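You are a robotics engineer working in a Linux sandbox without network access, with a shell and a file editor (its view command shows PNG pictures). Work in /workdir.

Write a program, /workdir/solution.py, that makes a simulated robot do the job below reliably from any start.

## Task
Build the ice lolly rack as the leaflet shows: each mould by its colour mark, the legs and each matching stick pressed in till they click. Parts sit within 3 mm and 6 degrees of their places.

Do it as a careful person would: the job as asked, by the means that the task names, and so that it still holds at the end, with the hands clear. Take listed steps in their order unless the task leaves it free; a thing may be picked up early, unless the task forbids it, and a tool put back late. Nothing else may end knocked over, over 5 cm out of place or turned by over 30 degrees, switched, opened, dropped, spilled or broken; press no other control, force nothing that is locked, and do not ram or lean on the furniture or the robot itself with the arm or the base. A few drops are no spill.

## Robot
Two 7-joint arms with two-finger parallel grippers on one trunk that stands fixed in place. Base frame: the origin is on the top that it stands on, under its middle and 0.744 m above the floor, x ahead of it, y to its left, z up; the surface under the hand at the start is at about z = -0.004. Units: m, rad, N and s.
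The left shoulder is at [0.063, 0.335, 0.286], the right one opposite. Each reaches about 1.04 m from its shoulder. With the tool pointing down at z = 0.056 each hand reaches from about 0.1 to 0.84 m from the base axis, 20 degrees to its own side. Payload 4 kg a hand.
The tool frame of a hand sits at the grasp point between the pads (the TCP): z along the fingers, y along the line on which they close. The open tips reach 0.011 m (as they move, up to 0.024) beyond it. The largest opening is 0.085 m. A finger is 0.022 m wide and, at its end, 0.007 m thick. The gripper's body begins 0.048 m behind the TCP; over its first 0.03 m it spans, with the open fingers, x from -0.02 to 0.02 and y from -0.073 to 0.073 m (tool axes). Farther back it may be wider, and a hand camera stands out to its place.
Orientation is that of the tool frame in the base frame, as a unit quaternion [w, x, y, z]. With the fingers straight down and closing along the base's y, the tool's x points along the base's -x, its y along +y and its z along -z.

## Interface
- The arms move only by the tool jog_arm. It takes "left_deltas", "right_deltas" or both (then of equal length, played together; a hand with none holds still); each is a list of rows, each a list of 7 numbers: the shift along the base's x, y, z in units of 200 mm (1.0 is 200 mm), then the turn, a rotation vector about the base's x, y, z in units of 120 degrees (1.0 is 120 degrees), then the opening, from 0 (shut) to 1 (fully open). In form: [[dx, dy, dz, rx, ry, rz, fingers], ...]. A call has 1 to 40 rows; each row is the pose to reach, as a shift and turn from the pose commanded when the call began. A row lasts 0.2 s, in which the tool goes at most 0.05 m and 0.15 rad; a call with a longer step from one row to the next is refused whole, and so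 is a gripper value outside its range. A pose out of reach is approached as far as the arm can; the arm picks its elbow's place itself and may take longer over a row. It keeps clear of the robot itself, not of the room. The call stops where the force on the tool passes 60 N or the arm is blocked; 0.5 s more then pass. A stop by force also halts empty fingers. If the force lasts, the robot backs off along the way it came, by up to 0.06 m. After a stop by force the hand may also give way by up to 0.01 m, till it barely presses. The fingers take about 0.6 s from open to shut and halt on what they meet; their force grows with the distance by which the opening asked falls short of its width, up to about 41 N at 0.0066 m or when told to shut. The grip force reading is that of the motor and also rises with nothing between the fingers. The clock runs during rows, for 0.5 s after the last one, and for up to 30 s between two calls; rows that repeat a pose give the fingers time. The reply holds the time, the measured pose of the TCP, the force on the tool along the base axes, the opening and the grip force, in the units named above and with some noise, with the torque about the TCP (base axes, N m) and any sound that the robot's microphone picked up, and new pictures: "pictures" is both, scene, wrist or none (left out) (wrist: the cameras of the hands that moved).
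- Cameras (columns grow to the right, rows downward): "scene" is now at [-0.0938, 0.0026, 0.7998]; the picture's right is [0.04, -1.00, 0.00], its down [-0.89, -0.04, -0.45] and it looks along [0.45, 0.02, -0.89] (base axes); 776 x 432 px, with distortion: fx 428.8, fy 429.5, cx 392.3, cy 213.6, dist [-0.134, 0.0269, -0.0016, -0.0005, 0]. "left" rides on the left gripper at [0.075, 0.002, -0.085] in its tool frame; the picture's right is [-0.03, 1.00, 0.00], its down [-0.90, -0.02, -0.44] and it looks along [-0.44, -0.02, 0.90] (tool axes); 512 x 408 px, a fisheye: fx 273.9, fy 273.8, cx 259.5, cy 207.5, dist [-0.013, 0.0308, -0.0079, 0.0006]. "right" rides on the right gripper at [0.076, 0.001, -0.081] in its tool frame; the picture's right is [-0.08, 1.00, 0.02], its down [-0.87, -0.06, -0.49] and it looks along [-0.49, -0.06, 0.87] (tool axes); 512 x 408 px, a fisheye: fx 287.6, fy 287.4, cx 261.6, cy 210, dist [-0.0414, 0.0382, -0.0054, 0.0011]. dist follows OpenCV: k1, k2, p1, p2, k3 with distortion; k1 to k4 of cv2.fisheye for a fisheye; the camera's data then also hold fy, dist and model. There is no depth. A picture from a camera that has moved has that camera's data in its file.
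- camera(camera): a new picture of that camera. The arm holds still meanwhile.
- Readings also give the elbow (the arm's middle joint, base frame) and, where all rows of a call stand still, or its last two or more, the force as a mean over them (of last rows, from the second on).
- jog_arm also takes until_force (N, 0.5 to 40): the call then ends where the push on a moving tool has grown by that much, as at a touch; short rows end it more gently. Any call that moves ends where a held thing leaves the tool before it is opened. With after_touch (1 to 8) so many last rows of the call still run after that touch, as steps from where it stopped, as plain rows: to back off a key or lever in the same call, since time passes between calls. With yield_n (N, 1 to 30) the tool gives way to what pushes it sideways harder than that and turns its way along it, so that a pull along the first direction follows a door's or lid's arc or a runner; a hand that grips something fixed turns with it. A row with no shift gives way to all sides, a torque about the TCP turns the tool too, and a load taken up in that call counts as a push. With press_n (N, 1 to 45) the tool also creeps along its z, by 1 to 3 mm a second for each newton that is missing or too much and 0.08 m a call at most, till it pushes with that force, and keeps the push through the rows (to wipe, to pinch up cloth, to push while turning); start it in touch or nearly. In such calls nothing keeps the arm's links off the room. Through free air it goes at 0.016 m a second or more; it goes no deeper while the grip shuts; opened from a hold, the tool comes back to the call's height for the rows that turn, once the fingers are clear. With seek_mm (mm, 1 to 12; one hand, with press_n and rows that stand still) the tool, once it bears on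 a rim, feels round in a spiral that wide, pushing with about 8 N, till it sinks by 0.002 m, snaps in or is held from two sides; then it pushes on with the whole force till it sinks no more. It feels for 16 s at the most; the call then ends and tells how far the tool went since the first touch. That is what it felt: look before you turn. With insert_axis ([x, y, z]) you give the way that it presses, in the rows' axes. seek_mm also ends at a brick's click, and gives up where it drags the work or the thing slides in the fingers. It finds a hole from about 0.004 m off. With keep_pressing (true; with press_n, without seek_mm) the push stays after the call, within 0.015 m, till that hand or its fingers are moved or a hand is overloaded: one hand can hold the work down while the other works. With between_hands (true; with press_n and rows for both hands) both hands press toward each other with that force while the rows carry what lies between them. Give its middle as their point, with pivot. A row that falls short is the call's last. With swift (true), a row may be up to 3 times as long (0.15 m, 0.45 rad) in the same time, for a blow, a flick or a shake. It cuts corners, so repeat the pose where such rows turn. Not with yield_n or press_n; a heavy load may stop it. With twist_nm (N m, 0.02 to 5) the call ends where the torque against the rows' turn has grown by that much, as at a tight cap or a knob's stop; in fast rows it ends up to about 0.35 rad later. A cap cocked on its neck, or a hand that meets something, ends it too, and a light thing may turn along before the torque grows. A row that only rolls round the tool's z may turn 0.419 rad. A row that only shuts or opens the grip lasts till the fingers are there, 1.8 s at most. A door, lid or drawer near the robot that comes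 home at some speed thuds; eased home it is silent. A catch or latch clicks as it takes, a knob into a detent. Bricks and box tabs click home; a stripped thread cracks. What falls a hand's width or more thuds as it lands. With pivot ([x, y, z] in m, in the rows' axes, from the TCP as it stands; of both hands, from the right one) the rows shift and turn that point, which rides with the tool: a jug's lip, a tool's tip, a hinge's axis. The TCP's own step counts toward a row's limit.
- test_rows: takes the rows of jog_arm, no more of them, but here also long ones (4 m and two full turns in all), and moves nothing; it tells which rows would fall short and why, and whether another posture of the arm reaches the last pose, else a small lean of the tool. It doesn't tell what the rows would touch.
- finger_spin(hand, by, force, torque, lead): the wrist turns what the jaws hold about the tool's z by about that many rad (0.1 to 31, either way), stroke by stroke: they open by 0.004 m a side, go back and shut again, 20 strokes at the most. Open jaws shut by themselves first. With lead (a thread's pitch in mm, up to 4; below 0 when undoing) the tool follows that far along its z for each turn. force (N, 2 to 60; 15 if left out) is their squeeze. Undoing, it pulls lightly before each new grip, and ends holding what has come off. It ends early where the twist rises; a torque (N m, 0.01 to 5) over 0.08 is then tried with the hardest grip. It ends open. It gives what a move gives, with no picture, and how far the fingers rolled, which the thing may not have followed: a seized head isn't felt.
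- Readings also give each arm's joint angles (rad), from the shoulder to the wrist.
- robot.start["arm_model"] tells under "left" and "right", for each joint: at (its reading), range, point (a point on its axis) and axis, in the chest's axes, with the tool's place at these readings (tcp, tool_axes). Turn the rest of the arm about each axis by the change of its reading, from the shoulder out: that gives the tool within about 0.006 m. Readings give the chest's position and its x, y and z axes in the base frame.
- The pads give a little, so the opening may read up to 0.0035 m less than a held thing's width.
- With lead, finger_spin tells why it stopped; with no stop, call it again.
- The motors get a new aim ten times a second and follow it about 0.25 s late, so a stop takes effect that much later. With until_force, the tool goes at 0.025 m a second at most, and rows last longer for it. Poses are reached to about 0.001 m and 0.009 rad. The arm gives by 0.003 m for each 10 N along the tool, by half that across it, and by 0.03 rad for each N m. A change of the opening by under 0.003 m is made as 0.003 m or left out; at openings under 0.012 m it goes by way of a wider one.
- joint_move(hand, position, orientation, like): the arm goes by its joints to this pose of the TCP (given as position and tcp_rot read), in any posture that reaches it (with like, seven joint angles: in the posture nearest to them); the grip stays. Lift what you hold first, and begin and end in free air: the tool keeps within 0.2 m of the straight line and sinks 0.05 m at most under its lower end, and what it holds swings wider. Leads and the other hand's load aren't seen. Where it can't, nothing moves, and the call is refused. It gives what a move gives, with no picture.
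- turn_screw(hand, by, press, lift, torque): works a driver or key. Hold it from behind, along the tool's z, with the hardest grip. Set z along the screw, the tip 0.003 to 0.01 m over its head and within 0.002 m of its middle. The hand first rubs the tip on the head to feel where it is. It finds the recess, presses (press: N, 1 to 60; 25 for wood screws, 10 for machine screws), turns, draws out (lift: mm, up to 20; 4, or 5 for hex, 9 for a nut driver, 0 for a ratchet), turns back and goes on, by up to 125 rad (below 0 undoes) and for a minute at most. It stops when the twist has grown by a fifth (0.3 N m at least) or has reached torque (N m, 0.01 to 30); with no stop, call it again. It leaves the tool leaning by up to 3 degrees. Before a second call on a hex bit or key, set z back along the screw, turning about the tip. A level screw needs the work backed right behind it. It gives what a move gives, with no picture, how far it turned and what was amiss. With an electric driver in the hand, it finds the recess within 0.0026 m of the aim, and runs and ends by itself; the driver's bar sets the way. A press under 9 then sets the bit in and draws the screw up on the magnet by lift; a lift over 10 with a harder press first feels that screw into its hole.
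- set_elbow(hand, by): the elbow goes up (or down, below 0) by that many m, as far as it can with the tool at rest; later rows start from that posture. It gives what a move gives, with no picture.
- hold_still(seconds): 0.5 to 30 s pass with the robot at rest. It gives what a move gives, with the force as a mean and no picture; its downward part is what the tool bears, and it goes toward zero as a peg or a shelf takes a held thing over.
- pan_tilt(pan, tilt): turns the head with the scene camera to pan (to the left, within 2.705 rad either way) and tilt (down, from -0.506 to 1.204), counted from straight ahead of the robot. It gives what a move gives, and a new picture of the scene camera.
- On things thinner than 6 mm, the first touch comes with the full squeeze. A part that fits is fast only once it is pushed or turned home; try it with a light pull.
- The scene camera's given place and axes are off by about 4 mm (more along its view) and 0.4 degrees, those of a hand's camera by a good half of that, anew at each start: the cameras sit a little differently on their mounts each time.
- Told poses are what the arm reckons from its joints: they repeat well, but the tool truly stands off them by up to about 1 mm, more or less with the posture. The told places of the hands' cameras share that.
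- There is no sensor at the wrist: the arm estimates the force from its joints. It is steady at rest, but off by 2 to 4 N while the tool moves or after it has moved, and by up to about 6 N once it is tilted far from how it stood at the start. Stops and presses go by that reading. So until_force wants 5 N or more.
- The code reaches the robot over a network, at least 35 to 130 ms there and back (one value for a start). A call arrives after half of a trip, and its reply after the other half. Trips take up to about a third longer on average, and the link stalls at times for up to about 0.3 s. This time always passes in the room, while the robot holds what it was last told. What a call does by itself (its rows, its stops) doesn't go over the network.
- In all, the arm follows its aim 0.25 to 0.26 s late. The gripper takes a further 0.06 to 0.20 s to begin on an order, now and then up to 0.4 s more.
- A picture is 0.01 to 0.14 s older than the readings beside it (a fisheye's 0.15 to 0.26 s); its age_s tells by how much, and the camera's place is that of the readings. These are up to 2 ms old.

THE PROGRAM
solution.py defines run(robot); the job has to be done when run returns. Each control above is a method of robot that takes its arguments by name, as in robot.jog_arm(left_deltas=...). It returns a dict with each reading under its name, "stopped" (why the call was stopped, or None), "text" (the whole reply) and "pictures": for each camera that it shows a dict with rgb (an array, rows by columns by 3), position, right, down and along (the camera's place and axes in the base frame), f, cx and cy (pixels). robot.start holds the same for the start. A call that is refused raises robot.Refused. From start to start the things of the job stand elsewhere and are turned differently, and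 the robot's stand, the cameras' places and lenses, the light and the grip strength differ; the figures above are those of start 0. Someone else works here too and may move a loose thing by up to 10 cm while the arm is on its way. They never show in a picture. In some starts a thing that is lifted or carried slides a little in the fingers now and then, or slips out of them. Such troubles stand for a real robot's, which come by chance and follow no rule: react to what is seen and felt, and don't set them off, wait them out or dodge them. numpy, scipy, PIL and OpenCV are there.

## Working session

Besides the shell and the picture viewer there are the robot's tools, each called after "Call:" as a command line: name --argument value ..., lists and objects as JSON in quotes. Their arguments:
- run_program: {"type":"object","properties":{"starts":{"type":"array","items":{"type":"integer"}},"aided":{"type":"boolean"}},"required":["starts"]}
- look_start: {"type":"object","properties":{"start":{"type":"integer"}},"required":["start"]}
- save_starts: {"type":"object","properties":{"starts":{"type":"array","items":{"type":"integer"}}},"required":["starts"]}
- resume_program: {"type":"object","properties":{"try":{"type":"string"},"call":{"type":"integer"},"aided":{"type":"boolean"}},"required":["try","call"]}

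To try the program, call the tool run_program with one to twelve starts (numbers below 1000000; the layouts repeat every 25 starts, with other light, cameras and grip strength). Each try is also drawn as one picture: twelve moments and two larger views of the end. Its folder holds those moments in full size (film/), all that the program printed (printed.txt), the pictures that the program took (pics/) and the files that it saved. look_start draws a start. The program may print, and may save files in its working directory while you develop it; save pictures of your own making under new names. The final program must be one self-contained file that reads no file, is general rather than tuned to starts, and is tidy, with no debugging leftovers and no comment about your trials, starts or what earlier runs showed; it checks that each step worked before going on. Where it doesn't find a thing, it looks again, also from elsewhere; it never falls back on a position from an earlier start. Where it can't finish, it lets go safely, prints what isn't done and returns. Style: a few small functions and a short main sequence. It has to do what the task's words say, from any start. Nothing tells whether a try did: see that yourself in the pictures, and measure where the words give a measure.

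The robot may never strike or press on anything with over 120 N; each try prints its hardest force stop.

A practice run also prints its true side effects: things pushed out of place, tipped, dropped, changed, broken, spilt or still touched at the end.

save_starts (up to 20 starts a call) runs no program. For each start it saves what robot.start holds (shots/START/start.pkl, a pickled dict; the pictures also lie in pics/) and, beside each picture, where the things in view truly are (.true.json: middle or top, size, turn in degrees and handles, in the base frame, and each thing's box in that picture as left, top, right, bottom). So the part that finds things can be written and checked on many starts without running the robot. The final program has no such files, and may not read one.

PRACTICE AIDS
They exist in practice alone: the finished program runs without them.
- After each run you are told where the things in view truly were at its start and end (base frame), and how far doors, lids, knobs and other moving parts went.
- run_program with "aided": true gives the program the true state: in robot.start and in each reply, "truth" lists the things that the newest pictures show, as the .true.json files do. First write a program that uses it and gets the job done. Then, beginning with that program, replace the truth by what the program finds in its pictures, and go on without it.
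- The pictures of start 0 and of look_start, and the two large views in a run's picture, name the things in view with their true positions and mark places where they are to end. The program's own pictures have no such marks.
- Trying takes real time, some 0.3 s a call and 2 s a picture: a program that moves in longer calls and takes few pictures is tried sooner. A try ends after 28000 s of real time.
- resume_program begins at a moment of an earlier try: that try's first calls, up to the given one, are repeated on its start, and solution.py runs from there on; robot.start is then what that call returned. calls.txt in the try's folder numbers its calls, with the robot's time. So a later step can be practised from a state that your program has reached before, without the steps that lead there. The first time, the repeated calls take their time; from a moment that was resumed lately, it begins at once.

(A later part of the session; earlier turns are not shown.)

```bash
cd /workdir && cat debug.py rp.py brief.py build.sh lg.sh res.sh res.py mv.py
```

```text
# ======== debug wrapper
import pickle as _pk, time as _time, traceback as _tb, sys as _sys
np.set_printoptions(suppress=True, precision=4, linewidth=200)
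_D = {'n': 0, 'calls': 0, 'truth': {}, 'clock': 0, 'scene': None}
def _log(*a):
    with open('log.txt', 'a') as f: _print(f"[{_D['calls']} {_D['clock']:.0f}]", *a, file=f)
_print = print
def print(*a): _log('PRINT', *a)
def _p(F): return 'None' if F is None else f"({F[0,3]*1e3:.1f},{F[1,3]*1e3:.1f},{F[2,3]*1e3:.1f} yaw {np.degrees(bearing(F[:,0])):.1f} tilt {np.degrees(tilt_of(F)):.1f})"
def _err(thing, F=None):
    F = thing.frame if F is None else F
    if F is None: return ''
    pts = thing.bulk.points; c = apply(F, (pts.min(0) + pts.max(0)) / 2)
    ts = [t for t in _D['truth'].values() if thing.name in t['name']]
    if not ts: return ''
    t = min(ts, key=lambda t: norm(c - t['centre']))
    return f"err {((c - t['centre']) * 1e3).round(1)} dyaw {wrap(np.degrees(bearing(F[:,0])) - t.get('turn', t.get('yaw', 0)), 90):.1f} truetilt {t.get('tilt')} age {_D['n'] - t['n']}"
class _Robot:
    def __init__(s, r): s._r = r; s.start = r.start; s.Refused = r.Refused; _D['last'] = r.start
    def __getattr__(s, name):
        def call(**kw):
            try: rep = getattr(s._r, name)(**kw)
            except s.Refused as e: _log('   REFUSED', name, str(e)[:200], _D['last'][kw.get('hand', 'left') + '_joint angles']); raise
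            _D['calls'] += 1; _D['clock'] = rep.get('clock', 0)
            if rep.get('truth'):
                if any('leg' in t['name'] for t in rep['truth']):
                    new = [t for t in rep['truth'] if 'leg' in t['name']]
                    if len(new) == 2: _D['truth'] = {k: t for k, t in _D['truth'].items() if 'leg' not in t['name']}
                for t in rep['truth']: _D['truth'][t['name'], round(t['centre'][1], 2) if 'leg' in t['name'] else 0] = dict(t, n=_D['n'] + 1)
            h = kw.get('hand') or ('left' if 'left_deltas' in kw else 'right')
            opts = {k: v for k, v in kw.items() if 'deltas' not in k and k not in ('pictures', 'insert_axis')}
            if name == 'set_elbow': _log('   set_elbow', h, _D['last'][h + '_elbow'], '->', rep[h + '_elbow'], np.subtract(rep[h + '_position'], _D['last'][h + '_position']) * 1e3, rep['stopped'])
            elif name == 'joint_move': _log('   joint_move', h, _D['last'][h + '_joint angles'], '->', rep[h + '_joint angles'], (np.subtract(rep[h + '_position'], kw['position']) * 1e3).round(1), rep['stopped'])
            elif opts or rep.get('stopped') or rep.get('heard'):
                _log('  ', h, opts, 'pos', rep[h + '_position'], 'F', rep[h + '_ft_force'], 'open', rep[h + '_opening'], 'heard', rep.get('heard'), str(rep.get('stopped')).split('): ')[-1].split('; the comm')[0].replace('the force on the tool changed by as much as was asked', 'TOUCH'))
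            if h == 'right' and _D['scene'] and rep['right_elbow'][1] < _D['scene'].middle[1] - 0.53: _log('   ELBOW', rep['right_elbow'], _D['scene'].middle)
            _D['last'] = rep
            return rep
        return call
def _wrap(owner, name, after=None, before=None):
    g = globals(); old = getattr(owner, name) if owner else g[name]
    def new(*a, **k):
        if before: before(*a, **k)
        t = _time.time(); out = old(*a, **k); _D['dt'] = _time.time() - t
        if after: after(out, *a, **k)
        return out
    setattr(owner, name, new) if owner else g.__setitem__(name, new)
def _state():
    sc = _D['scene']
    return dict(sockets=[114 * np.sign(l.seat[0, 3]) for l in sc.legs], things=[(t.name, t.frame, t.built) for t in sc.things], table=sc.table, middle=sc.middle, size=_D.get('size'),
                hands={h.name: dict(error=h.camera_error, part=sc.things.index(h.part) if h.part else None, hold=h.hold, grip=h.jaws, purpose=h.purpose, aim=h.aim) for h in sc.hands})
def _looked(view, hand):
    P = dict(hand.reply['pictures'][hand.name]); P['rgb'] = cv2.imencode('.png', P['rgb'])[1]
    P.update(tool=hand.tool, opening=hand.opening, hand=hand.name, truth=hand.reply.get('truth'), state=_state(), call=_D['calls'])
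    _D['n'] += 1; view.n = _D['n']; _pk.dump(P, open(f"v{_D['n']:03d}.pkl", 'wb'))
    _log('  view', _D['n'], hand.name, _p(hand.tool))
_wrap(Hand, 'look', _looked)
_wrap(Hand, 'calibrate', lambda o, h, v: _log('calib', h.name, h.camera_error * 1e3))
def _played(ok, hand, frames, **k):
    if not ok and _sys._getframe(2).f_code.co_name != 'rub' and not k.get('until_force') and not k.get('press_n'): _log('   SHORT', hand.name, 'want', _p(frames[-1]), 'got', _p(hand.tool), hand.reply[hand.name + '_joint angles'], [l for l in hand.reply['text'].split('\n') if not l.startswith(('left_', 'right_', 'chest', 'clock', 'head'))])
_wrap(Hand, 'play', _played)
_wrap(Hand, 'rub', lambda o, h, g: _log('   rub', round(o * 1e3, 1)))
_wrap(Scene, 'find_rack', before=lambda sc: _log('FIND_RACK'))
_wrap(Hand, 'feel', lambda o, *a: _log('  feel left', round(o * 1e3, 1)))
_wrap(Scene, '__init__', lambda o, s, r: _D.update(scene=s))
_wrap(Scene, 'measure_base', lambda o, s, *a: (_D.update(size=o), _log('base', o, _p(s.base.frame), 'table', s.table)))
_wrap(Scene, 'map_ground', lambda o, s, *a: _pk.dump((s.bare, s.spots), open('ground.pkl', 'wb')))
def _fitted(m, shape, frame, views, *a, **k):
    who = _sys._getframe(2).f_code.co_name
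    if who in ('recognise', '<listcomp>', 'calibrate', 'best_of', 'measure_base') or not _D['scene']: return
    if who == 'check': who = _sys._getframe(3).f_code.co_name
    if who == 'still_there': who = _sys._getframe(4).f_code.co_name
    th = [t for t in _D['scene'].things if shape in [l.shape for l in (t.look, t.fallen, t.mouth) if l]]
    d, r = change(frame, m.frame)
    _log('  fit', who, th[0].name if th else '?', f'sup {m.support:.2f} seen {m.seen:.0f}', 'moved', (d * 1e3).round(1), np.degrees(r).round(1), _err(th[0], m.frame) if th else '')
_wrap(None, 'fit', _fitted)
_wrap(None, 'recognise', lambda m, look, *a: [_log('  recognise', th.name, 'FALLEN' * (look is th.fallen), f"sup {m.support:.2f} seen {m.seen:.0f}", _p(m.frame), _err(th, m.frame), f"{_D['dt']:.1f}s") for th in _D['scene'].things if look is th.look or look is th.fallen])
_wrap(None, 'best_grip', lambda g, sc, part, *a: _log('  grip', part.name, 'NONE') if g.hand is None else _log('  grip', part.name, g.hand.name, _p(g.tool), f"w {g.width*1e3:.1f} cost {g.cost:.2f} crowd {crowding(sc, g.tool, g.width):.2f} out {(change(g.tool,g.out@g.tool)[0][:2]*1e3).round()} {np.degrees(bearing(g.out[:,0])):.0f} {g.purpose} at {(apply(inv(part.frame) @ g.tool, (0, 0, .024)) * 1e3).round()} {_D['dt']:.1f}s"))
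_wrap(None, 'grasp', lambda o, part, g: _log('  grasped', part.name, g.hand.opening, 'expected', round(g.width, 4)))
for _n in ('build_in', 'hand_over', 'lay_down', 'line_up', 'make_room'):
    _wrap(None, _n, before=lambda sc, *a, _n=_n: _log(_n.upper(), *[getattr(x, 'name', x) for x in a]))
_run = run
def run(robot):
    try: _run(_Robot(robot))
    except Exception: _log(_tb.format_exc()); _print('CRASH')
    _log('END')
from dev import *
import _all
class Fake:
    start=pickle.load(open('/workdir/shots/0/start.pkl','rb'))
def rundir(r): return sorted(glob.glob(f'/workdir/runs/*{r}' if 'start' in str(r) else f'/workdir/runs/*_start{r}/ground.pkl'))[-1].replace('/ground.pkl','')
def raw(r,n): return pickle.load(open(f'{rundir(r)}/v{n:03d}.pkl','rb'))
def count(r): return len(glob.glob(rundir(r)+'/v*.pkl'))
def getview(r,n):
    P=raw(r,n); P['rgb']=cv2.imdecode(P['rgb'],1); v=View(P,P['tool'],P['opening']); v.P=P; v.n=n
    e=raw(r,min(count(r),max(n,6)))['state']['hands'][P['hand']]['error']; v.frame=pose(-v.tool[:3,:3]@e)@v.told; return v
def getviews(r,a,b): return [getview(r,n) for n in range(a,b+1)]
def scene_at(r,n):
    st=raw(r,n)['state']; sc=Scene(Fake); sc.table,sc.middle=st['table'],st['middle']; size=sc.size=st['size']
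    sc.base=make_base(size); sc.base.frame=st['things'][0][1]
    sc.stand,plate=make_stand(size),make_plate(size,sc.base)
    sc.legs=[make_leg(size,sc.base,k) for k in st.get('sockets',SOCKETS)]; sc.moulds=[make_mould(size,plate,c) for c in HUES]; sc.sticks=[make_stick(size,m,c) for m,c in zip(sc.moulds,HUES)]
    sc.plate, sc.site = plate, make_site(size, sc.base)
    sc.things=[sc.base,make_leaflet(),sc.stand]+sc.parts
    for t,(name,F,inr) in zip(sc.things,st['things']):
        assert t.name==name; t.frame=F
        t.built=inr
    for h in sc.hands:
        H=st['hands'][h.name]; h.aim=H['aim']; h.hold=H['hold']; h.part=None if H['part'] is None else sc.things[H['part']]
    sc.room = level(sc.things[1].frame[:3, 3], bearing(sc.things[1].frame[:, 0]))
    if os.path.exists(rundir(r)+'/ground.pkl'): sc.bare,sc.spots=pickle.load(open(rundir(r)+'/ground.pkl','rb'))
    sc.get=lambda n:[t for t in sc.things if t.name==n][0]
    return sc
def pf(F): return 'None' if F is None else f"({F[0,3]*1e3:.1f},{F[1,3]*1e3:.1f},{F[2,3]*1e3:.1f} yaw {np.degrees(bearing(F[:,0])):.1f} tilt {np.degrees(tilt_of(F)):.1f})"
if __name__=='__main__':
    # rp.py run scale cols n1 n2 ... [name filter]
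    r=sys.argv[1]; scale=float(sys.argv[2]); cols=int(sys.argv[3]); ns=[int(a) for a in sys.argv[4:] if a.isdigit()]; names=[a for a in sys.argv[4:] if not a.isdigit()]
    ims=[]
    for n in ns:
        v=getview(r,n); items=[]
        if names:
            sc=scene_at(r,n) if len(v.P['state']['things'])>5 and v.P['state']['things'][2][1] is not None else scene_at(r,18) if count(r)>17 else pickle.load(open(f'sv/{r[-3:]}.pkl','rb')); sc.screened([v],*[t for t in sc.others() if any(k in t.name or k=='all' for k in names)]); items=[((t.look if t.stands else t.fallen or t.look).shape,t.frame) for t in sc.others() if any(k in t.name or k=='all' for k in names)]
        ims.append(label(draw(v,items,scale)[::-1,::-1],n))
    sheet(ims,cols)
def crop(v,items,at,half=60,scale=4,gain=130):
    i=draw(v,items,scale,gain); u,w=(v.project(np.array(at))*scale).astype(int); h=int(half*scale)
    i=cv2.copyMakeBorder(i,h,h,h,h,cv2.BORDER_CONSTANT); u=np.clip(u,0,512*scale-1); w=np.clip(w,0,408*scale-1); return i[int(w):int(w)+2*h,int(u):int(u)+2*h][::-1,::-1]
def truth_of(v,name):
    ts=[t for t in v.P['truth'] or [] if name in t['name']]; return ts[0] if ts else None
import sys,glob,re
for d in sorted(sum([glob.glob('/workdir/runs/'+a+'*') for a in sys.argv[1:]],[])):
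    L=open(d+'/log.txt').read().split('\n'); print('==',d.split('/')[-1],L[-2][:60],'handovers',sum('HAND_OVER' in l for l in L),'laydowns',sum('LAY_DOWN' in l for l in L))
    cur=''
    for l in L:
        if 'BUILD_IN' in l: cur=l.split('BUILD_IN')[1]
        if any(k in l for k in ('PRINT','REFUSED','SHORT','ELBOW','Error','blocked','left the tool','thud','passed')): print('  ',cur,'|',re.sub(r', "(left|right) joints allow.*','',l)[:330])
cd /workdir
python - "$@" <<'P'
import glob,sys
src='\n\n'.join(open(f).read() for f in sorted(glob.glob('/workdir/p[0-9]_*.py')))
if len(sys.argv)>1: src+='\n\n'+''.join(open('/workdir/'+f+'.py').read() for f in sys.argv[1:])
open('/workdir/solution.py','w').write(src)
compile(src,'solution.py','exec')
P
# lg.sh run from to : log lines between call numbers
awk -v a=$2 -v b=$3 '{n=substr($1,2)+0; if(n>=a&&n<=b)print}' /workdir/runs/$1*/log.txt | grep -v "${4:-zzzz}" | cut -c1-${5:-200}
cd /workdir; echo "{\"run\":\"$1\",\"view\":$2}" > res.json; sh build.sh debug res; python -c "
import pickle;print('call',pickle.load(open('runs/$1/v%03d.pkl'%$2,'rb'))['call'])"
# ======== resume wrapper: state from the view taken at the resumed call
import glob as _glob, json as _json
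def _survey(sc):
    spec = _json.load(open('/workdir/res.json'))
    st = _pk.load(open(f"/workdir/runs/{spec['run']}/v{spec['view']:03d}.pkl", 'rb'))['state']
    sc.table, sc.middle = st['table'], st['middle']; size = _D['size'] = st['size']
    sc.base = make_base(size); sc.base.frame = st['things'][0][1]
    sc.stand, plate = make_stand(size), make_plate(size, sc.base)
    sc.parts = [make_leg(size, sc.base, k) for k in SOCKETS] + [plate] + [make_mould(size, plate, c) for c in HUES]
    sc.plate, sc.site = plate, make_site(size, sc.base)
    sc.parts += [make_stick(size, m, c) for m, c in zip(sc.parts[3:], HUES)]
    sc.legs, sc.moulds, sc.sticks = sc.parts[:2], sc.parts[3:11], sc.parts[11:]
    sc.things = [sc.base, make_leaflet(), sc.stand] + sc.parts
    for t, (name, F, inr) in zip(sc.things, st['things']):
        t.frame = F
        t.built = inr
    sc.room = level(sc.things[1].frame[:3, 3], bearing(sc.things[1].frame[:, 0]))
    sc.bare, sc.spots = _pk.load(open(f"/workdir/runs/{spec['run']}/ground.pkl", 'rb'))
    for h in sc.hands:
        H = st['hands'][h.name]; h.camera_error, h.hold, h.jaws, h.purpose = H['error'], H['hold'], H['grip'], H.get('purpose', 'seat')
        h.part = None if H['part'] is None else sc.things[H['part']]
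Scene.survey = _survey
# mv.py RUN : when did things truly move (aided runs)
from rp import *
for r in sys.argv[1:]:
  last={}
  print('==',r)
  for n in range(1,count(r)+1):
    P=raw(r,n); held=[P['state']['things'][H['part']][0] for H in P['state']['hands'].values() if H['part'] is not None]
    legs=[t for t in P['truth'] or [] if 'leg' in t['name']]
    for t in P['truth'] or []:
        k=t['name']
        if 'leg' in k:
            if len(legs)<2: continue
            k+=str(legs.index(t))
        c=np.array(t['centre'])
        h=any(x in k for x in held)
        if k in last and norm(c-last[k][1])>0.0035 and not h and not last[k][2]: print('  view',last[k][0],'->',n,'call',P['call'],k,((c-last[k][1])*1e3).round(),'tilt',t.get('tilt'))
        last[k]=(n,c,h)
```

```bash
cd /workdir && ls runs | tail -30; du -sh runs; df -h /workdir | tail -1; for s in 202 203 204 205 209 210 211 212 213 219 220 224; do echo == $s; grep -n "check base\|check plate\|recognise\|find_rack" runs/026_start$s/log.txt | cut -c1-170 | head -14; done
```

```text
021_start122
021_start123
021_start124
022_start117
023_start117
024_start123
025_start114
025_start200
025_start201
025_start206
025_start207
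025_start208
025_start215
025_start217
025_start219
025_start220
025_start222
025_start224
026_start202
026_start203
026_start204
026_start205
026_start209
026_start210
026_start211
026_start212
026_start213
026_start219
026_start220
026_start224
3.4G	runs
/dev/vda        252G  5.1G   77G   7% /
== 202
25:[78 144]   recognise stick stand  sup 0.57 seen 431 (440.0,157.8,57.3 yaw -89.3 tilt 0.0)  2.1s
26:[78 144]   recognise plate  sup 0.67 seen 680 (234.4,-515.6,8.5 yaw -113.8 tilt 3.4) err [ 0.3 -0.1 -2.1] dyaw 0.2 truetilt 3 age 0 15.1s
27:[78 144]   recognise leg  sup 0.74 seen 76 (297.9,193.6,77.3 yaw 0.4 tilt 0.0) err [-0.1 -0.4 -0.8] dyaw -0.6 truetilt 0 age 0 3.5s
28:[78 144]   recognise leg  sup 0.68 seen 76 (308.4,124.3,77.1 yaw -87.8 tilt 0.0) err [ 0.4 -0.7 -0.9] dyaw 0.2 truetilt 0 age 0 3.4s
29:[78 144]   recognise teal mould  sup 0.38 seen 112 (397.7,-356.9,91.8 yaw -179.0 tilt 0.1) err [-0.2  0.1  2.1] dyaw -3.0 truetilt 0 age 0 11.4s
30:[78 144]   recognise teal stick  sup 0.75 seen 82 (401.8,184.2,60.3 yaw 5.7 tilt 0.9) err [-0.2 -0.9 -1.5] dyaw -1.3 truetilt 0 age 0 11.0s
31:[78 144]   recognise teal stick  sup 0.75 seen 82 (401.8,184.2,60.3 yaw 5.7 tilt 0.9) err [-0.2 -0.9 -1.5] dyaw -1.3 truetilt 0 age 0 13.8s
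32:[78 144]   recognise teal mould  sup 0.38 seen 112 (397.7,-356.9,91.8 yaw -179.0 tilt 0.1) err [-0.2  0.1  2.1] dyaw -3.0 truetilt 0 age 0 14.9s
33:[78 144]   recognise blue mould  sup 0.69 seen 114 (566.7,-439.7,85.8 yaw -17.4 tilt 0.1) err [-0.2  1.3  1. ] dyaw -0.4 truetilt 0 age 0 16.3s
34:[78 144]   recognise blue stick  sup 0.77 seen 128 (321.0,301.2,5.3 yaw -24.1 tilt 84.0)  23.9s
35:[78 144]   recognise blue stick  sup 0.77 seen 128 (321.0,301.2,5.3 yaw -24.1 tilt 84.0)  20.3s
36:[78 144]   recognise blue mould  sup 0.69 seen 114 (566.7,-439.7,85.8 yaw -17.4 tilt 0.1) err [-0.2  1.3  1. ] dyaw -0.4 truetilt 0 age 0 10.9s
37:[78 144]   recognise purple mould  sup 0.37 seen 114 (470.4,-351.9,88.4 yaw -179.8 tilt 0.0) err [ 0.4  0.1 -1.3] dyaw -3.8 truetilt 0 age 0 11.6s
38:[78 144]   recognise purple stick  sup 0.72 seen 127 (546.1,263.4,6.6 yaw 11.7 tilt 107.6)  16.8s
== 203
26:[83 150]   recognise stick stand  sup 0.55 seen 455 (463.1,427.1,63.9 yaw -94.0 tilt 0.0)  4.4s
27:[83 150]   recognise plate  sup 0.81 seen 712 (187.1,-76.2,13.1 yaw -74.3 tilt 3.4) err [-0.8  0.3 -1.9] dyaw -0.3 truetilt 3 age 0 25.7s
28:[83 150]   recognise leg  sup 0.77 seen 78 (310.6,398.0,86.4 yaw -4.4 tilt 0.0) err [-0.4  1.  -1. ] dyaw -0.4 truetilt 0 age 0 6.7s
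29:[83 150]   recognise leg  sup 0.72 seen 78 (328.9,462.9,87.0 yaw 1.8 tilt 0.0) err [-0.1  0.9 -0.4] dyaw -0.2 truetilt 0 age 0 7.2s
30:[83 150]   recognise teal mould  sup 0.40 seen 101 (352.2,-323.9,95.1 yaw -10.1 tilt 0.0) err [-1.9  1.1  0.2] dyaw -5.1 truetilt 0 age 0 11.4s
31:[83 150]   recognise teal stick  sup 0.76 seen 69 (499.6,394.7,68.4 yaw 13.6 tilt 0.5) err [-0.5  0.6 -2. ] dyaw -0.4 truetilt 0 age 0 9.0s
32:[83 150]   recognise teal stick  sup 0.76 seen 69 (499.6,394.7,68.4 yaw 13.6 tilt 0.5) err [-0.5  0.6 -2. ] dyaw -0.4 truetilt 0 age 0 13.6s
33:[83 150]   recognise teal mould  sup 0.40 seen 101 (352.2,-323.9,95.1 yaw -10.1 tilt 0.0) err [-1.9  1.1  0.2] dyaw -5.1 truetilt 0 age 0 13.6s
34:[83 150]   recognise blue mould  sup 0.36 seen 122 (452.7,-93.2,100.6 yaw 171.7 tilt 0.0) err [-0.3 -0.2  0.8] dyaw -3.3 truetilt 0 age 0 16.7s
35:[83 150]   recognise blue stick  sup 0.71 seen 143 (400.1,593.0,10.2 yaw 155.3 tilt 105.8) err [-1.4 -0.  -0.9] dyaw 1.3 truetilt 106 age 11 20.6s
36:[83 150]   recognise blue stick  sup 0.71 seen 143 (400.1,593.0,10.2 yaw 155.3 tilt 105.8) err [-1.4 -0.  -0.9] dyaw 1.3 truetilt 106 age 11 21.5s
37:[83 150]   recognise blue mould  sup 0.36 seen 122 (452.7,-93.2,100.6 yaw 171.7 tilt 0.0) err [-0.3 -0.2  0.8] dyaw -3.3 truetilt 0 age 0 15.3s
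38:[83 150]   recognise purple mould  sup 0.39 seen 121 (364.3,-204.4,102.0 yaw 6.4 tilt 0.1) err [-0.7  0.7  2.2] dyaw -0.6 truetilt 0 age 0 12.2s
39:[83 150]   recognise purple stick  sup 0.80 seen 62 (503.5,454.6,69.0 yaw 3.9 tilt 1.0)  13.5s
== 204
29:[81 144]   recognise stick stand  sup 0.58 seen 483 (413.4,260.8,63.9 yaw -93.3 tilt 0.0)  3.7s
30:[81 144]   recognise plate  sup 0.84 seen 728 (292.2,-517.6,14.3 yaw 37.2 tilt 0.2) err [ 0.2 -0.6 -0.5] dyaw 0.2 truetilt 0 age 0 26.6s
31:[81 144]   recognise leg  sup 0.74 seen 92 (268.0,219.5,86.9 yaw -85.4 tilt 0.0) err [-1.  -0.5 -0.2] dyaw -0.4 truetilt 0 age 0 5.3s
32:[81 144]   recognise leg  sup 0.79 seen 92 (268.2,292.3,87.1 yaw -6.8 tilt 0.0) err [-0.8 -0.7 -0. ] dyaw 0.2 truetilt 0 age 0 5.7s
33:[81 144]   recognise teal mould  sup 0.46 seen 116 (241.5,-247.6,99.0 yaw -84.6 tilt 0.0) err [-0.5 -0.7 -0.8] dyaw 1.4 truetilt 0 age 0 18.3s
34:[81 144]   recognise teal stick  sup 0.79 seen 77 (449.5,229.2,67.8 yaw 15.8 tilt 1.9) err [-1.7  0.4 -1.8] dyaw -0.2 truetilt 0 age 0 13.0s
35:[81 144]   recognise teal stick  sup 0.79 seen 77 (449.5,229.2,67.8 yaw 15.8 tilt 1.9) err [-1.7  0.4 -1.8] dyaw -0.2 truetilt 0 age 0 11.3s
36:[81 144]   recognise teal mould  sup 0.46 seen 116 (241.5,-247.6,99.0 yaw -84.6 tilt 0.0) err [-0.5 -0.7 -0.8] dyaw 1.4 truetilt 0 age 0 12.3s
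37:[81 144]   recognise blue mould  sup 0.85 seen 116 (490.2,-396.9,96.6 yaw 102.2 tilt 0.1) err [-0.7  0.1  1.8] dyaw 1.2 truetilt 0 age 0 11.4s
38:[81 144]   recognise blue stick  sup 0.81 seen 92 (370.6,233.4,68.5 yaw -167.4 tilt 1.1)  11.4s
39:[81 144]   recognise blue mould  sup 0.85 seen 116 (490.2,-396.9,96.6 yaw 102.2 tilt 0.1) err [-0.7  0.1  1.8] dyaw 1.2 truetilt 0 age 0 11.9s
40:[81 144]   recognise blue stick  sup 0.81 seen 92 (370.6,233.4,68.5 yaw -167.4 tilt 1.1)  13.2s
41:[81 144]   recognise purple mould  sup 0.53 seen 123 (297.1,-329.8,100.8 yaw 86.8 tilt 0.1) err [-0.9 -0.9  1. ] dyaw 0.8 truetilt 0 age 0 15.4s
42:[81 144]   recognise purple stick  sup 0.77 seen 76 (378.1,354.6,68.8 yaw 5.6 tilt 0.5)  15.0s
== 205
25:[78 136]   recognise stick stand  sup 0.52 seen 530 (461.0,139.7,65.3 yaw -93.2 tilt 0.0)  0.8s
26:[78 136]   recognise plate  sup 0.87 seen 698 (191.6,-499.1,11.5 yaw -90.0 tilt 0.4) err [-0.4  0.9 -1.8] dyaw -0.0 truetilt 0 age 0 3.9s
27:[78 136]   recognise leg  sup 0.75 seen 94 (305.9,170.7,89.2 yaw -68.7 tilt 0.0) err [ 0.9  0.7 -1.1] dyaw 0.3 truetilt 0 age 0 1.0s
28:[78 136]   recognise leg  sup 0.80 seen 94 (295.7,105.9,89.2 yaw -3.1 tilt 0.0) err [ 0.7  0.9 -1.1] dyaw -0.1 truetilt 0 age 0 1.3s
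29:[78 136]   recognise teal mould  sup 0.42 seen 121 (470.6,-457.9,105.1 yaw 176.0 tilt 0.0) err [0.5 0.1 1.3] dyaw 1.0 truetilt 0 age 0 3.4s
30:[78 136]   recognise teal stick  sup 0.80 seen 86 (499.5,105.8,69.0 yaw -168.3 tilt 0.9) err [ 0.6  0.9 -3.3] dyaw -1.3 truetilt 0 age 0 2.4s
31:[78 136]   recognise teal stick  sup 0.80 seen 86 (499.5,105.8,69.0 yaw -168.3 tilt 0.9) err [ 0.6  0.9 -3.3] dyaw -1.3 truetilt 0 age 0 4.4s
32:[78 136]   recognise teal mould  sup 0.42 seen 121 (470.6,-457.9,105.1 yaw 176.0 tilt 0.0) err [0.5 0.1 1.3] dyaw 1.0 truetilt 0 age 0 5.2s
33:[78 136]   recognise blue mould  sup 0.52 seen 104 (464.4,-521.8,104.7 yaw 162.4 tilt 0.1) err [0.4 0.2 0.9] dyaw -1.6 truetilt 0 age 0 8.0s
34:[78 136]   recognise blue stick  sup 0.66 seen 160 (395.2,318.4,6.4 yaw 152.2 tilt 105.4) err [-0.1 -0.1 -1.6] dyaw 1.2 truetilt 106 age 0 9.8s
35:[78 136]   recognise blue stick  sup 0.66 seen 160 (395.2,318.4,6.4 yaw 152.2 tilt 105.4) err [-0.1 -0.1 -1.6] dyaw 1.2 truetilt 106 age 0 13.2s
36:[78 136]   recognise blue mould  sup 0.52 seen 104 (464.4,-521.8,104.7 yaw 162.4 tilt 0.1) err [0.4 0.2 0.9] dyaw -1.6 truetilt 0 age 0 14.0s
37:[78 136]   recognise purple mould  sup 0.40 seen 130 (387.1,-449.8,103.5 yaw 174.6 tilt 0.0) err [ 0.1  0.2 -0.3] dyaw -0.4 truetilt 0 age 0 14.7s
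38:[78 136]   recognise purple stick  sup 0.72 seen 129 (580.2,183.6,6.3 yaw 76.0 tilt 107.4) err [ 0.7  0.1 -1.3] dyaw -1.0 truetilt 106 age 4 19.3s
== 209
25:[81 144]   recognise stick stand  sup 0.55 seen 446 (392.8,425.8,68.8 yaw -85.0 tilt 0.0)  4.2s
26:[81 144]   recognise plate  sup 0.88 seen 739 (179.5,-53.5,12.4 yaw 106.4 tilt 5.1) err [-0.2 -0.1 -1.2] dyaw 0.4 truetilt 5 age 0 26.3s
27:[81 144]   recognise leg  sup 0.78 seen 94 (233.2,386.7,93.2 yaw 4.3 tilt 0.0) err [-0.8 -0.3 -0.2] dyaw 0.3 truetilt 0 age 0 6.0s
28:[81 144]   recognise leg  sup 0.79 seen 94 (215.4,434.1,92.8 yaw 2.2 tilt 0.0) err [-0.6  0.1 -0.5] dyaw 0.2 truetilt 0 age 0 5.6s
29:[81 144]   recognise teal mould  sup 0.70 seen 120 (419.4,-342.6,103.4 yaw 168.3 tilt 0.1) err [0.4 0.3 1.9] dyaw 0.3 truetilt 0 age 0 14.7s
30:[81 144]   recognise teal stick  sup 0.82 seen 80 (436.2,398.9,73.5 yaw 167.3 tilt 0.6) err [ 0.1  0.9 -2.5] dyaw -0.7 truetilt 0 age 0 14.0s
31:[81 144]   recognise teal stick  sup 0.82 seen 80 (436.2,398.9,73.5 yaw 167.3 tilt 0.6) err [ 0.1  0.9 -2.5] dyaw -0.7 truetilt 0 age 0 15.7s
32:[81 144]   recognise teal mould  sup 0.70 seen 120 (419.4,-342.6,103.4 yaw 168.3 tilt 0.1) err [0.4 0.3 1.9] dyaw 0.3 truetilt 0 age 0 16.3s
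33:[81 144]   recognise blue mould  sup 0.44 seen 124 (411.4,-195.8,107.8 yaw -175.2 tilt 0.2) err [0.6 0.2 1.3] dyaw -0.2 truetilt 0 age 0 16.5s
34:[81 144]   recognise blue stick  sup 0.75 seen 153 (288.5,555.4,15.0 yaw -167.2 tilt 111.6) err [-0.2 -0.6 -2.9] dyaw -0.2 truetilt 110 age 0 20.6s
35:[81 144]   recognise blue stick  sup 0.75 seen 153 (288.5,555.4,15.0 yaw -167.2 tilt 111.6) err [-0.2 -0.6 -2.9] dyaw -0.2 truetilt 110 age 0 19.0s
36:[81 144]   recognise blue mould  sup 0.44 seen 124 (411.4,-195.8,107.8 yaw -175.2 tilt 0.2) err [0.6 0.2 1.3] dyaw -0.2 truetilt 0 age 0 15.7s
37:[81 144]   recognise purple mould  sup 0.43 seen 129 (482.3,-63.9,104.9 yaw 173.0 tilt 0.1) err [ 0.4  0.2 -1.6] dyaw 1.0 truetilt 0 age 0 17.8s
38:[81 144]   recognise purple stick  sup 0.83 seen 82 (430.6,460.8,73.5 yaw -168.0 tilt 0.6)  15.2s
== 210
28:[82 142]   recognise stick stand  sup 0.52 seen 564 (437.7,113.7,63.9 yaw -87.1 tilt 0.0)  5.0s
29:[82 142]   recognise plate  sup 0.86 seen 690 (199.7,-520.1,9.6 yaw 3.5 tilt 6.0) err [ 0.8 -0.2 -0.6] dyaw 0.5 truetilt 6 age 0 23.7s
30:[82 142]   recognise leg  sup 0.74 seen 78 (301.5,73.8,84.0 yaw 79.1 tilt 0.0) err [0.5 0.8 1. ] dyaw 0.1 truetilt 0 age 0 7.2s
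31:[82 142]   recognise leg  sup 0.75 seen 78 (275.2,164.5,83.9 yaw -78.4 tilt 0.0) err [0.2 0.5 0.9] dyaw -0.4 truetilt 0 age 0 8.0s
32:[82 142]   recognise teal mould  sup 0.38 seen 113 (423.2,-577.7,95.9 yaw -0.7 tilt 0.1) err [ 1.2  1.2 -0.5] dyaw -0.7 truetilt 0 age 0 17.2s
33:[82 142]   recognise teal stick  sup 0.71 seen 70 (474.8,86.2,65.6 yaw -163.7 tilt 0.9) err [-0.3  0.1 -1.7] dyaw -0.7 truetilt 0 age 0 16.4s
34:[82 142]   recognise teal stick  sup 0.71 seen 70 (474.8,86.2,65.6 yaw -163.7 tilt 0.9) err [-0.3  0.1 -1.7] dyaw -0.7 truetilt 0 age 0 14.9s
35:[82 142]   recognise teal mould  sup 0.38 seen 113 (423.2,-577.7,95.9 yaw -0.7 tilt 0.1) err [ 1.2  1.2 -0.5] dyaw -0.7 truetilt 0 age 0 15.7s
36:[82 142]   recognise blue mould  sup 0.35 seen 105 (492.6,-457.7,97.0 yaw -178.7 tilt 0.1) err [0.7 0.3 0.7] dyaw 0.3 truetilt 0 age 0 12.1s
37:[82 142]   recognise blue stick  sup 0.78 seen 85 (393.1,199.9,65.7 yaw 180.0 tilt 1.1)  11.1s
38:[82 142]   recognise blue stick  sup 0.78 seen 85 (393.1,199.9,65.7 yaw 180.0 tilt 1.1)  11.5s
39:[82 142]   recognise blue mould  sup 0.35 seen 105 (492.6,-457.7,97.0 yaw -178.7 tilt 0.1) err [0.7 0.3 0.7] dyaw 0.3 truetilt 0 age 0 14.3s
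40:[82 142]   recognise purple mould  sup 0.49 seen 121 (415.9,-461.8,97.3 yaw -169.7 tilt 0.0) err [-0.1  0.2  1. ] dyaw -0.7 truetilt 0 age 0 16.4s
41:[82 142]   recognise purple stick  sup 0.75 seen 93 (395.6,141.1,65.9 yaw 21.4 tilt 0.4)  14.8s
== 211
25:[82 144]   recognise stick stand  sup 0.49 seen 454 (435.4,413.7,60.4 yaw -100.8 tilt 0.0)  1.3s
26:[82 144]   recognise plate  sup 0.84 seen 696 (185.8,-172.8,12.8 yaw -92.6 tilt 0.1) err [ 0.8  0.3 -1.6] dyaw 0.4 truetilt 0 age 0 9.8s
27:[82 144]   recognise leg  sup 0.69 seen 78 (300.4,479.9,82.4 yaw -11.0 tilt 0.0) err [0.4 0.9 0.4] dyaw 0.0 truetilt 0 age 0 3.3s
28:[82 144]   recognise leg  sup 0.59 seen 78 (289.5,417.5,82.0 yaw 55.2 tilt 0.0) err [0.5 0.5 0. ] dyaw 0.2 truetilt 0 age 0 3.4s
29:[82 144]   recognise teal mould  sup 0.77 seen 73 (356.8,-344.1,91.1 yaw -28.2 tilt 0.2) err [-0.2 -0.2  1.2] dyaw -1.2 truetilt 0 age 0 6.5s
30:[82 144]   recognise teal stick  sup 0.81 seen 64 (465.6,379.0,64.8 yaw -21.8 tilt 0.2) err [ 0.6  0.9 -2.3] dyaw -0.8 truetilt 0 age 0 6.6s
31:[82 144]   recognise teal stick  sup 0.81 seen 64 (465.6,379.0,64.8 yaw -21.8 tilt 0.2) err [ 0.6  0.9 -2.3] dyaw -0.8 truetilt 0 age 0 9.5s
32:[82 144]   recognise teal mould  sup 0.77 seen 73 (356.8,-344.1,91.1 yaw -28.2 tilt 0.2) err [-0.2 -0.2  1.2] dyaw -1.2 truetilt 0 age 0 13.4s
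33:[82 144]   recognise blue mould  sup 0.45 seen 109 (432.4,-198.4,96.2 yaw 164.5 tilt 0.0) err [ 0.4 -0.4  1.2] dyaw -0.5 truetilt 0 age 0 12.7s
34:[82 144]   recognise blue stick  sup 0.68 seen 138 (343.2,593.7,9.2 yaw -163.8 tilt 106.7) err [-0.1  0.4  0.1] dyaw -0.8 truetilt 106 age 0 18.4s
35:[82 144]   recognise blue stick  sup 0.68 seen 138 (343.2,593.7,9.2 yaw -163.8 tilt 106.7) err [-0.1  0.4  0.1] dyaw -0.8 truetilt 106 age 0 17.7s
36:[82 144]   recognise blue mould  sup 0.45 seen 109 (432.4,-198.4,96.2 yaw 164.5 tilt 0.0) err [ 0.4 -0.4  1.2] dyaw -0.5 truetilt 0 age 0 17.3s
37:[82 144]   recognise purple mould  sup 0.49 seen 101 (427.1,-255.9,96.3 yaw -5.1 tilt 0.0) err [ 0.1 -0.9  1.3] dyaw -6.1 truetilt 0 age 0 16.2s
38:[82 144]   recognise purple stick  sup 0.75 seen 56 (476.7,435.2,65.6 yaw 8.4 tilt 0.8)  12.8s
== 212
26:[83 143]   recognise stick stand  sup 0.51 seen 636 (387.5,434.3,65.0 yaw -97.2 tilt 0.0)  1.6s
27:[83 143]   recognise plate  sup 0.68 seen 728 (146.6,-167.4,13.0 yaw 13.1 tilt 3.4) err [ 0.5 -0.8 -2. ] dyaw 0.1 truetilt 4 age 0 9.0s
28:[83 143]   recognise leg  sup 0.75 seen 92 (230.9,413.4,87.6 yaw -7.1 tilt 0.0) err [-0.1 -0.6 -0.2] dyaw -0.1 truetilt 0 age 0 3.4s
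29:[83 143]   recognise leg  sup 0.65 seen 92 (231.2,499.4,87.7 yaw -85.9 tilt 0.0) err [ 0.2  0.4 -0.2] dyaw 0.1 truetilt 0 age 0 3.3s
30:[83 143]   recognise teal mould  sup 0.40 seen 127 (341.5,-164.9,100.9 yaw -170.6 tilt 0.0) err [0.6 1.1 0.4] dyaw -0.6 truetilt 0 age 0 7.8s
31:[83 143]   recognise teal stick  sup 0.80 seen 75 (422.4,400.9,69.4 yaw -12.9 tilt 0.9) err [ 0.2  0.  -1.2] dyaw 0.1 truetilt 0 age 0 5.9s
32:[83 143]   recognise teal stick  sup 0.80 seen 75 (422.4,400.9,69.4 yaw -12.9 tilt 0.9) err [ 0.2  0.  -1.2] dyaw 0.1 truetilt 0 age 0 5.8s
33:[83 143]   recognise teal mould  sup 0.40 seen 127 (341.5,-164.9,100.9 yaw -170.6 tilt 0.0) err [0.6 1.1 0.4] dyaw -0.6 truetilt 0 age 0 6.7s
34:[83 143]   recognise blue mould  sup 0.37 seen 115 (441.5,-270.0,101.3 yaw 9.2 tilt 0.0) err [0.6 1.  0.8] dyaw -0.8 truetilt 0 age 0 12.8s
35:[83 143]   recognise blue stick  sup 0.74 seen 75 (359.4,529.8,69.2 yaw 2.7 tilt 0.3)  11.2s
36:[83 143]   recognise blue stick  sup 0.74 seen 75 (359.4,529.8,69.2 yaw 2.7 tilt 0.3)  13.8s
37:[83 143]   recognise blue mould  sup 0.37 seen 115 (441.5,-270.0,101.3 yaw 9.2 tilt 0.0) err [0.6 1.  0.8] dyaw -0.8 truetilt 0 age 0 14.7s
38:[83 143]   recognise purple mould  sup 0.35 seen 114 (420.4,-151.6,99.6 yaw 8.6 tilt 0.1) err [ 1.5  0.4 -0.9] dyaw -1.4 truetilt 0 age 0 17.2s
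39:[83 143]   recognise purple stick  sup 0.83 seen 74 (429.9,459.4,69.8 yaw 2.8 tilt 0.9)  16.3s
== 213
26:[79 133]   recognise stick stand  sup 0.46 seen 483 (345.1,101.3,71.5 yaw -91.5 tilt 0.0)  4.2s
27:[79 133]   recognise plate  sup 0.62 seen 728 (49.9,-576.0,18.0 yaw 149.6 tilt 1.0) err [ 0.  -0.1 -3. ] dyaw 0.6 truetilt 0 age 0 28.7s
28:[79 133]   recognise leg  sup 0.62 seen 92 (186.7,155.6,94.2 yaw -73.0 tilt 0.0) err [-0.3  0.6  1.6] dyaw -0.0 truetilt 0 age 0 6.3s
29:[79 133]   recognise leg  sup 0.62 seen 92 (188.2,84.3,94.3 yaw 7.1 tilt 0.0) err [0.2 0.3 1.6] dyaw 1.1 truetilt 0 age 0 4.4s
30:[79 133]   recognise teal mould  sup 0.40 seen 123 (316.4,-588.1,105.1 yaw 169.2 tilt 0.0) err [-0.7  0.9 -1.1] dyaw 1.2 truetilt 0 age 0 9.6s
31:[79 133]   recognise teal stick  sup 0.59 seen 130 (446.6,106.4,15.7 yaw -87.7 tilt 81.5) err [ 0.1  0.8 -0.9] dyaw -0.7 truetilt 83 age 0 21.6s
32:[79 133]   recognise teal stick  sup 0.59 seen 130 (446.6,106.4,15.7 yaw -87.7 tilt 81.5) err [ 0.1  0.8 -0.9] dyaw -0.7 truetilt 83 age 0 21.5s
33:[79 133]   recognise teal mould  sup 0.40 seen 123 (316.4,-588.1,105.1 yaw 169.2 tilt 0.0) err [-0.7  0.9 -1.1] dyaw 1.2 truetilt 0 age 0 15.3s
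34:[79 133]   recognise blue mould  sup 0.36 seen 125 (215.0,-691.3,107.8 yaw 170.9 tilt 0.1) err [-0.  -0.3  1.5] dyaw 2.9 truetilt 0 age 0 14.4s
35:[79 133]   recognise blue stick  sup 0.66 seen 142 (242.0,335.6,15.3 yaw 85.4 tilt 106.3) err [-2.1  1.4 -0.7] dyaw -0.6 truetilt 106 age 3 19.8s
36:[79 133]   recognise blue stick  sup 0.66 seen 142 (242.0,335.6,15.3 yaw 85.4 tilt 106.3) err [-2.1  1.4 -0.7] dyaw -0.6 truetilt 106 age 3 18.6s
37:[79 133]   recognise blue mould  sup 0.36 seen 125 (215.0,-691.3,107.8 yaw 170.9 tilt 0.1) err [-0.  -0.3  1.5] dyaw 2.9 truetilt 0 age 0 11.5s
38:[79 133]   recognise purple mould  sup 0.50 seen 124 (240.0,-571.3,103.2 yaw 166.2 tilt 0.0) err [-0.1  1.7 -3. ] dyaw -1.8 truetilt 0 age 0 12.9s
39:[79 133]   recognise purple stick  sup 0.74 seen 80 (383.9,130.1,74.9 yaw -9.8 tilt 0.4) err [-0.1  1.2 -1.6] dyaw -0.8 truetilt 0 age 6 12.8s
== 219
26:[82 145]   recognise stick stand  sup 0.55 seen 450 (470.3,438.3,65.9 yaw -92.0 tilt 0.0)  0.7s
27:[82 145]   recognise plate  sup 0.88 seen 768 (199.9,-82.3,10.6 yaw 57.9 tilt 3.3) err [-1.1  1.2 -1.8] dyaw -0.1 truetilt 3 age 0 4.4s
28:[82 145]   recognise leg  sup 0.72 seen 94 (304.1,410.9,91.3 yaw -75.9 tilt 0.0) err [1.1 0.9 1.1] dyaw 1.1 truetilt 0 age 0 1.0s
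29:[82 145]   recognise leg  sup 0.68 seen 94 (305.4,504.9,91.0 yaw -5.9 tilt 0.0) err [0.4 0.9 0.9] dyaw 0.1 truetilt 0 age 0 1.7s
30:[82 145]   recognise teal mould  sup 0.34 seen 99 (500.6,296.5,94.8 yaw 2.8 tilt 0.0) err [105.6 574.6  -9.7] dyaw 4.8 truetilt 0 age 0 4.1s
31:[82 145]   recognise teal stick  sup 0.79 seen 112 (501.4,297.0,70.9 yaw -177.0 tilt 3.1) err [ 0.8  0.6 -1.3] dyaw -0.0 truetilt 4 age 0 2.9s
32:[82 145]   recognise teal stick  sup 0.79 seen 112 (501.4,297.0,70.9 yaw -177.0 tilt 3.1) err [ 0.8  0.6 -1.3] dyaw -0.0 truetilt 4 age 0 4.9s
33:[82 145]   recognise teal mould  sup 0.39 seen 116 (395.2,-276.6,104.6 yaw 178.9 tilt 0.1) err [0.3 1.5 0. ] dyaw 0.9 truetilt 0 age 0 7.2s
34:[82 145]   recognise blue mould  sup 0.43 seen 136 (483.0,-151.5,103.9 yaw -10.5 tilt 0.1) err [-0.   1.5 -0.6] dyaw -8.5 truetilt 0 age 0 7.2s
35:[82 145]   recognise blue stick  sup 0.67 seen 91 (421.3,583.8,71.1 yaw -47.2 tilt 1.6) err [ 0.2  0.5 -1.2] dyaw -0.2 truetilt 4 age 11 5.9s
36:[82 145]   recognise blue stick  sup 0.67 seen 91 (421.3,583.8,71.1 yaw -47.2 tilt 1.6) err [ 0.2  0.5 -1.2] dyaw -0.2 truetilt 4 age 11 6.2s
37:[82 145]   recognise blue mould  sup 0.43 seen 136 (483.0,-151.5,103.9 yaw -10.5 tilt 0.1) err [-0.   1.5 -0.6] dyaw -8.5 truetilt 0 age 0 12.3s
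38:[82 145]   recognise purple mould  sup 0.41 seen 133 (399.2,-149.0,104.1 yaw -1.7 tilt 0.0) err [-0.8  1.  -0.5] dyaw 0.3 truetilt 0 age 0 15.7s
39:[82 145]   recognise purple stick  sup 0.71 seen 133 (590.7,473.4,9.3 yaw 88.0 tilt 107.7)  20.0s
== 220
28:[82 139]   recognise stick stand  sup 0.53 seen 548 (338.8,25.6,65.1 yaw -96.2 tilt 0.0)  3.3s
29:[82 139]   recognise plate  sup 0.83 seen 696 (85.1,-548.9,16.6 yaw 90.1 tilt 0.2) err [-0.9  0.1 -2.7] dyaw 0.1 truetilt 0 age 0 22.2s
30:[82 139]   recognise leg  sup 0.64 seen 78 (196.3,-10.3,87.7 yaw 75.5 tilt 0.0) err [0.3 0.7 0.6] dyaw 0.5 truetilt 0 age 0 4.4s
31:[82 139]   recognise leg  sup 0.64 seen 78 (189.4,101.0,87.6 yaw -4.1 tilt 0.0) err [-0.6  2.   0.5] dyaw -0.1 truetilt 0 age 0 4.0s
32:[82 139]   recognise teal mould  sup 0.41 seen 114 (262.1,-653.9,97.3 yaw -179.2 tilt 0.0) err [ 0.1  1.1 -2.8] dyaw 1.8 truetilt 0 age 0 9.0s
33:[82 139]   recognise teal stick  sup 0.62 seen 124 (438.6,9.6,13.9 yaw -90.9 tilt 82.2) err [-0.4  1.4 -0.5] dyaw 1.1 truetilt 85 age 0 13.7s
34:[82 139]   recognise teal stick  sup 0.62 seen 124 (438.6,9.6,13.9 yaw -90.9 tilt 82.2) err [-0.4  1.4 -0.5] dyaw 1.1 truetilt 85 age 0 14.3s
35:[82 139]   recognise teal mould  sup 0.41 seen 114 (262.1,-653.9,97.3 yaw -179.2 tilt 0.0) err [ 0.1  1.1 -2.8] dyaw 1.8 truetilt 0 age 0 10.1s
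36:[82 139]   recognise blue mould  sup 0.39 seen 112 (337.4,-598.2,100.4 yaw 1.5 tilt 0.0) err [0.4 0.8 0.3] dyaw -2.5 truetilt 0 age 0 11.4s
37:[82 139]   recognise blue stick  sup 0.62 seen 136 (268.9,194.6,13.7 yaw 165.0 tilt 106.8)  20.3s
38:[82 139]   recognise blue stick  sup 0.62 seen 136 (268.9,194.6,13.7 yaw 165.0 tilt 106.8)  20.7s
39:[82 139]   recognise blue mould  sup 0.39 seen 112 (337.4,-598.2,100.4 yaw 1.5 tilt 0.0) err [0.4 0.8 0.3] dyaw -2.5 truetilt 0 age 0 13.2s
40:[82 139]   recognise purple mould  sup 0.48 seen 115 (263.0,-596.8,99.2 yaw 178.8 tilt 0.0) err [-0.   0.2 -1. ] dyaw -0.2 truetilt 0 age 0 14.0s
41:[82 139]   recognise purple stick  sup 0.64 seen 134 (445.7,73.5,13.8 yaw -75.0 tilt 83.2)  21.3s
== 224
27:[80 141]   recognise stick stand  sup 0.52 seen 525 (436.5,89.2,69.1 yaw -91.9 tilt 0.0)  2.1s
28:[80 141]   recognise plate  sup 0.83 seen 718 (184.9,-534.2,15.9 yaw -137.5 tilt 6.6) err [-0.2  1.7 -0.6] dyaw 0.5 truetilt 6 age 0 12.6s
29:[80 141]   recognise leg  sup 0.79 seen 94 (266.3,32.5,92.8 yaw -7.6 tilt 0.0) err [ 0.3  0.5 -0. ] dyaw 0.4 truetilt 0 age 0 3.9s
30:[80 141]   recognise leg  sup 0.74 seen 94 (267.1,146.7,92.5 yaw 81.8 tilt 0.0) err [ 1.1  0.7 -0.2] dyaw -0.2 truetilt 0 age 0 5.2s
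31:[80 141]   recognise teal mould  sup 0.62 seen 121 (445.3,-683.8,102.6 yaw -21.4 tilt 0.2) err [0.3 1.1 1.6] dyaw -1.4 truetilt 0 age 0 13.2s
32:[80 141]   recognise teal stick  sup 0.78 seen 86 (475.3,56.4,73.4 yaw 166.4 tilt 0.4) err [ 0.3  0.4 -1.7] dyaw -2.6 truetilt 0 age 0 13.6s
33:[80 141]   recognise teal stick  sup 0.78 seen 86 (475.3,56.4,73.4 yaw 166.4 tilt 0.4) err [ 0.3  0.4 -1.7] dyaw -2.6 truetilt 0 age 0 14.5s
34:[80 141]   recognise teal mould  sup 0.62 seen 121 (445.3,-683.8,102.6 yaw -21.4 tilt 0.2) err [0.3 1.1 1.6] dyaw -1.4 truetilt 0 age 0 16.9s
35:[80 141]   recognise blue mould  sup 0.34 seen 126 (473.4,-544.2,107.5 yaw -175.9 tilt 0.1) err [-0.5  0.7  1.5] dyaw 3.1 truetilt 0 age 0 11.6s
36:[80 141]   recognise blue stick  sup 0.78 seen 105 (394.4,122.2,73.0 yaw 12.9 tilt 0.3)  10.2s
37:[80 141]   recognise blue stick  sup 0.78 seen 105 (394.4,122.2,73.0 yaw 12.9 tilt 0.3)  11.8s
38:[80 141]   recognise blue mould  sup 0.34 seen 126 (473.4,-544.2,107.5 yaw -175.9 tilt 0.1) err [-0.5  0.7  1.5] dyaw 3.1 truetilt 0 age 0 17.5s
39:[80 141]   recognise purple mould  sup 0.44 seen 134 (390.9,-482.3,107.6 yaw 6.0 tilt 0.1) err [-0.1  0.7  1.5] dyaw 2.0 truetilt 0 age 0 15.0s
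40:[80 141]   recognise purple stick  sup 0.69 seen 133 (552.3,110.4,11.0 yaw 94.2 tilt 107.4)  17.4s
```

```bash
cd /workdir && for s in 202 203 204 205 209 210 211 212 213 220 224; do echo -n "$s: "; grep "fit .* base" runs/026_start$s/log.txt | awk '{printf "%s %s/%s %s%s%s | ", substr($4,1,4), $7, $9, $11,$12,$13}' | cut -c1-230; echo; done; python rp.py 026_start211 1.5 2 20 23 base; cp v/m.png v/a.png;  python rp.py 026_start213 1 3 29 30 31 32 33 34 base
```

```text
202: line 0.59/284 [-0.1-1.60. | line 0.50/157 [-1.6-3.70. | find 0.44/142 [1.83.40. | line 0.00/0 [0.0.0.] | 

203: line 0.61/254 [-0.41.70. | line 0.58/169 [-0.8-2.0. | find 0.53/116 [1.60.30. | line 0.00/0 [0.0.0.] | 

204: line 0.71/306 [-0.31.50. | line 0.56/193 [0.4-1.1 | find 0.56/134 [1.1-0.8 | line 0.00/0 [0.0.0.] | 

205: line 0.90/274 [-0.0.70. | line 0.59/220 [-0.2-0.50. | find 0.38/187 [-0.1-5.80. | find 0.25/133 [0.70.60. | line 0.00/0 [0.0.0.] | 

209: line 0.67/273 [-0.40.40. | line 0.58/189 [0.2-0.8 | find 0.57/136 [0.40.90. | line 0.00/0 [0.0.0.] | 

210: line 0.66/259 [-0.7-1.10. | line 0.42/202 [-0.40.60. | find 0.38/117 [1.20.20. | find 0.26/123 [4.90.90. | line 0.00/0 [0.0.0.] | 

211: line 0.52/292 [-0.71.40. | line 0.48/229 [-0.15.0. | 

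212: line 0.68/297 [-1.-1.10. | line 0.48/132 [0.60.90. | find 0.60/121 [0.7-0.1 | line 0.00/0 [0.0.0.] | 

213: line 0.73/302 [-0.4-0.90. | line 0.33/212 [-0.7-0.30. | find 0.44/206 [-0.2-1.10. | find 0.29/171 [-0.6-4.20. | find 0.21/175 [-5.4-1.40. | line 0.00/0 [0.0.0.] | 

220: line 0.63/278 [0.20.50. | line 0.25/150 [4.9-3.5 | find 0.64/207 [0.3-1. | find 0.39/176 [-0.4-5.50. | find 0.30/113 [-0.0.10. | find 0.29/113 [0.2-0.3 | find 0.28/120 [3.5-0.2 | line 0.00/0 [0.0.0.] | 

224: line 0.75/280 [-0.4-0.40. | line 0.46/212 [-0.2-1.10. | find 0.45/131 [0.11.50. | line 0.00/0 [0.0.0.] | 
```

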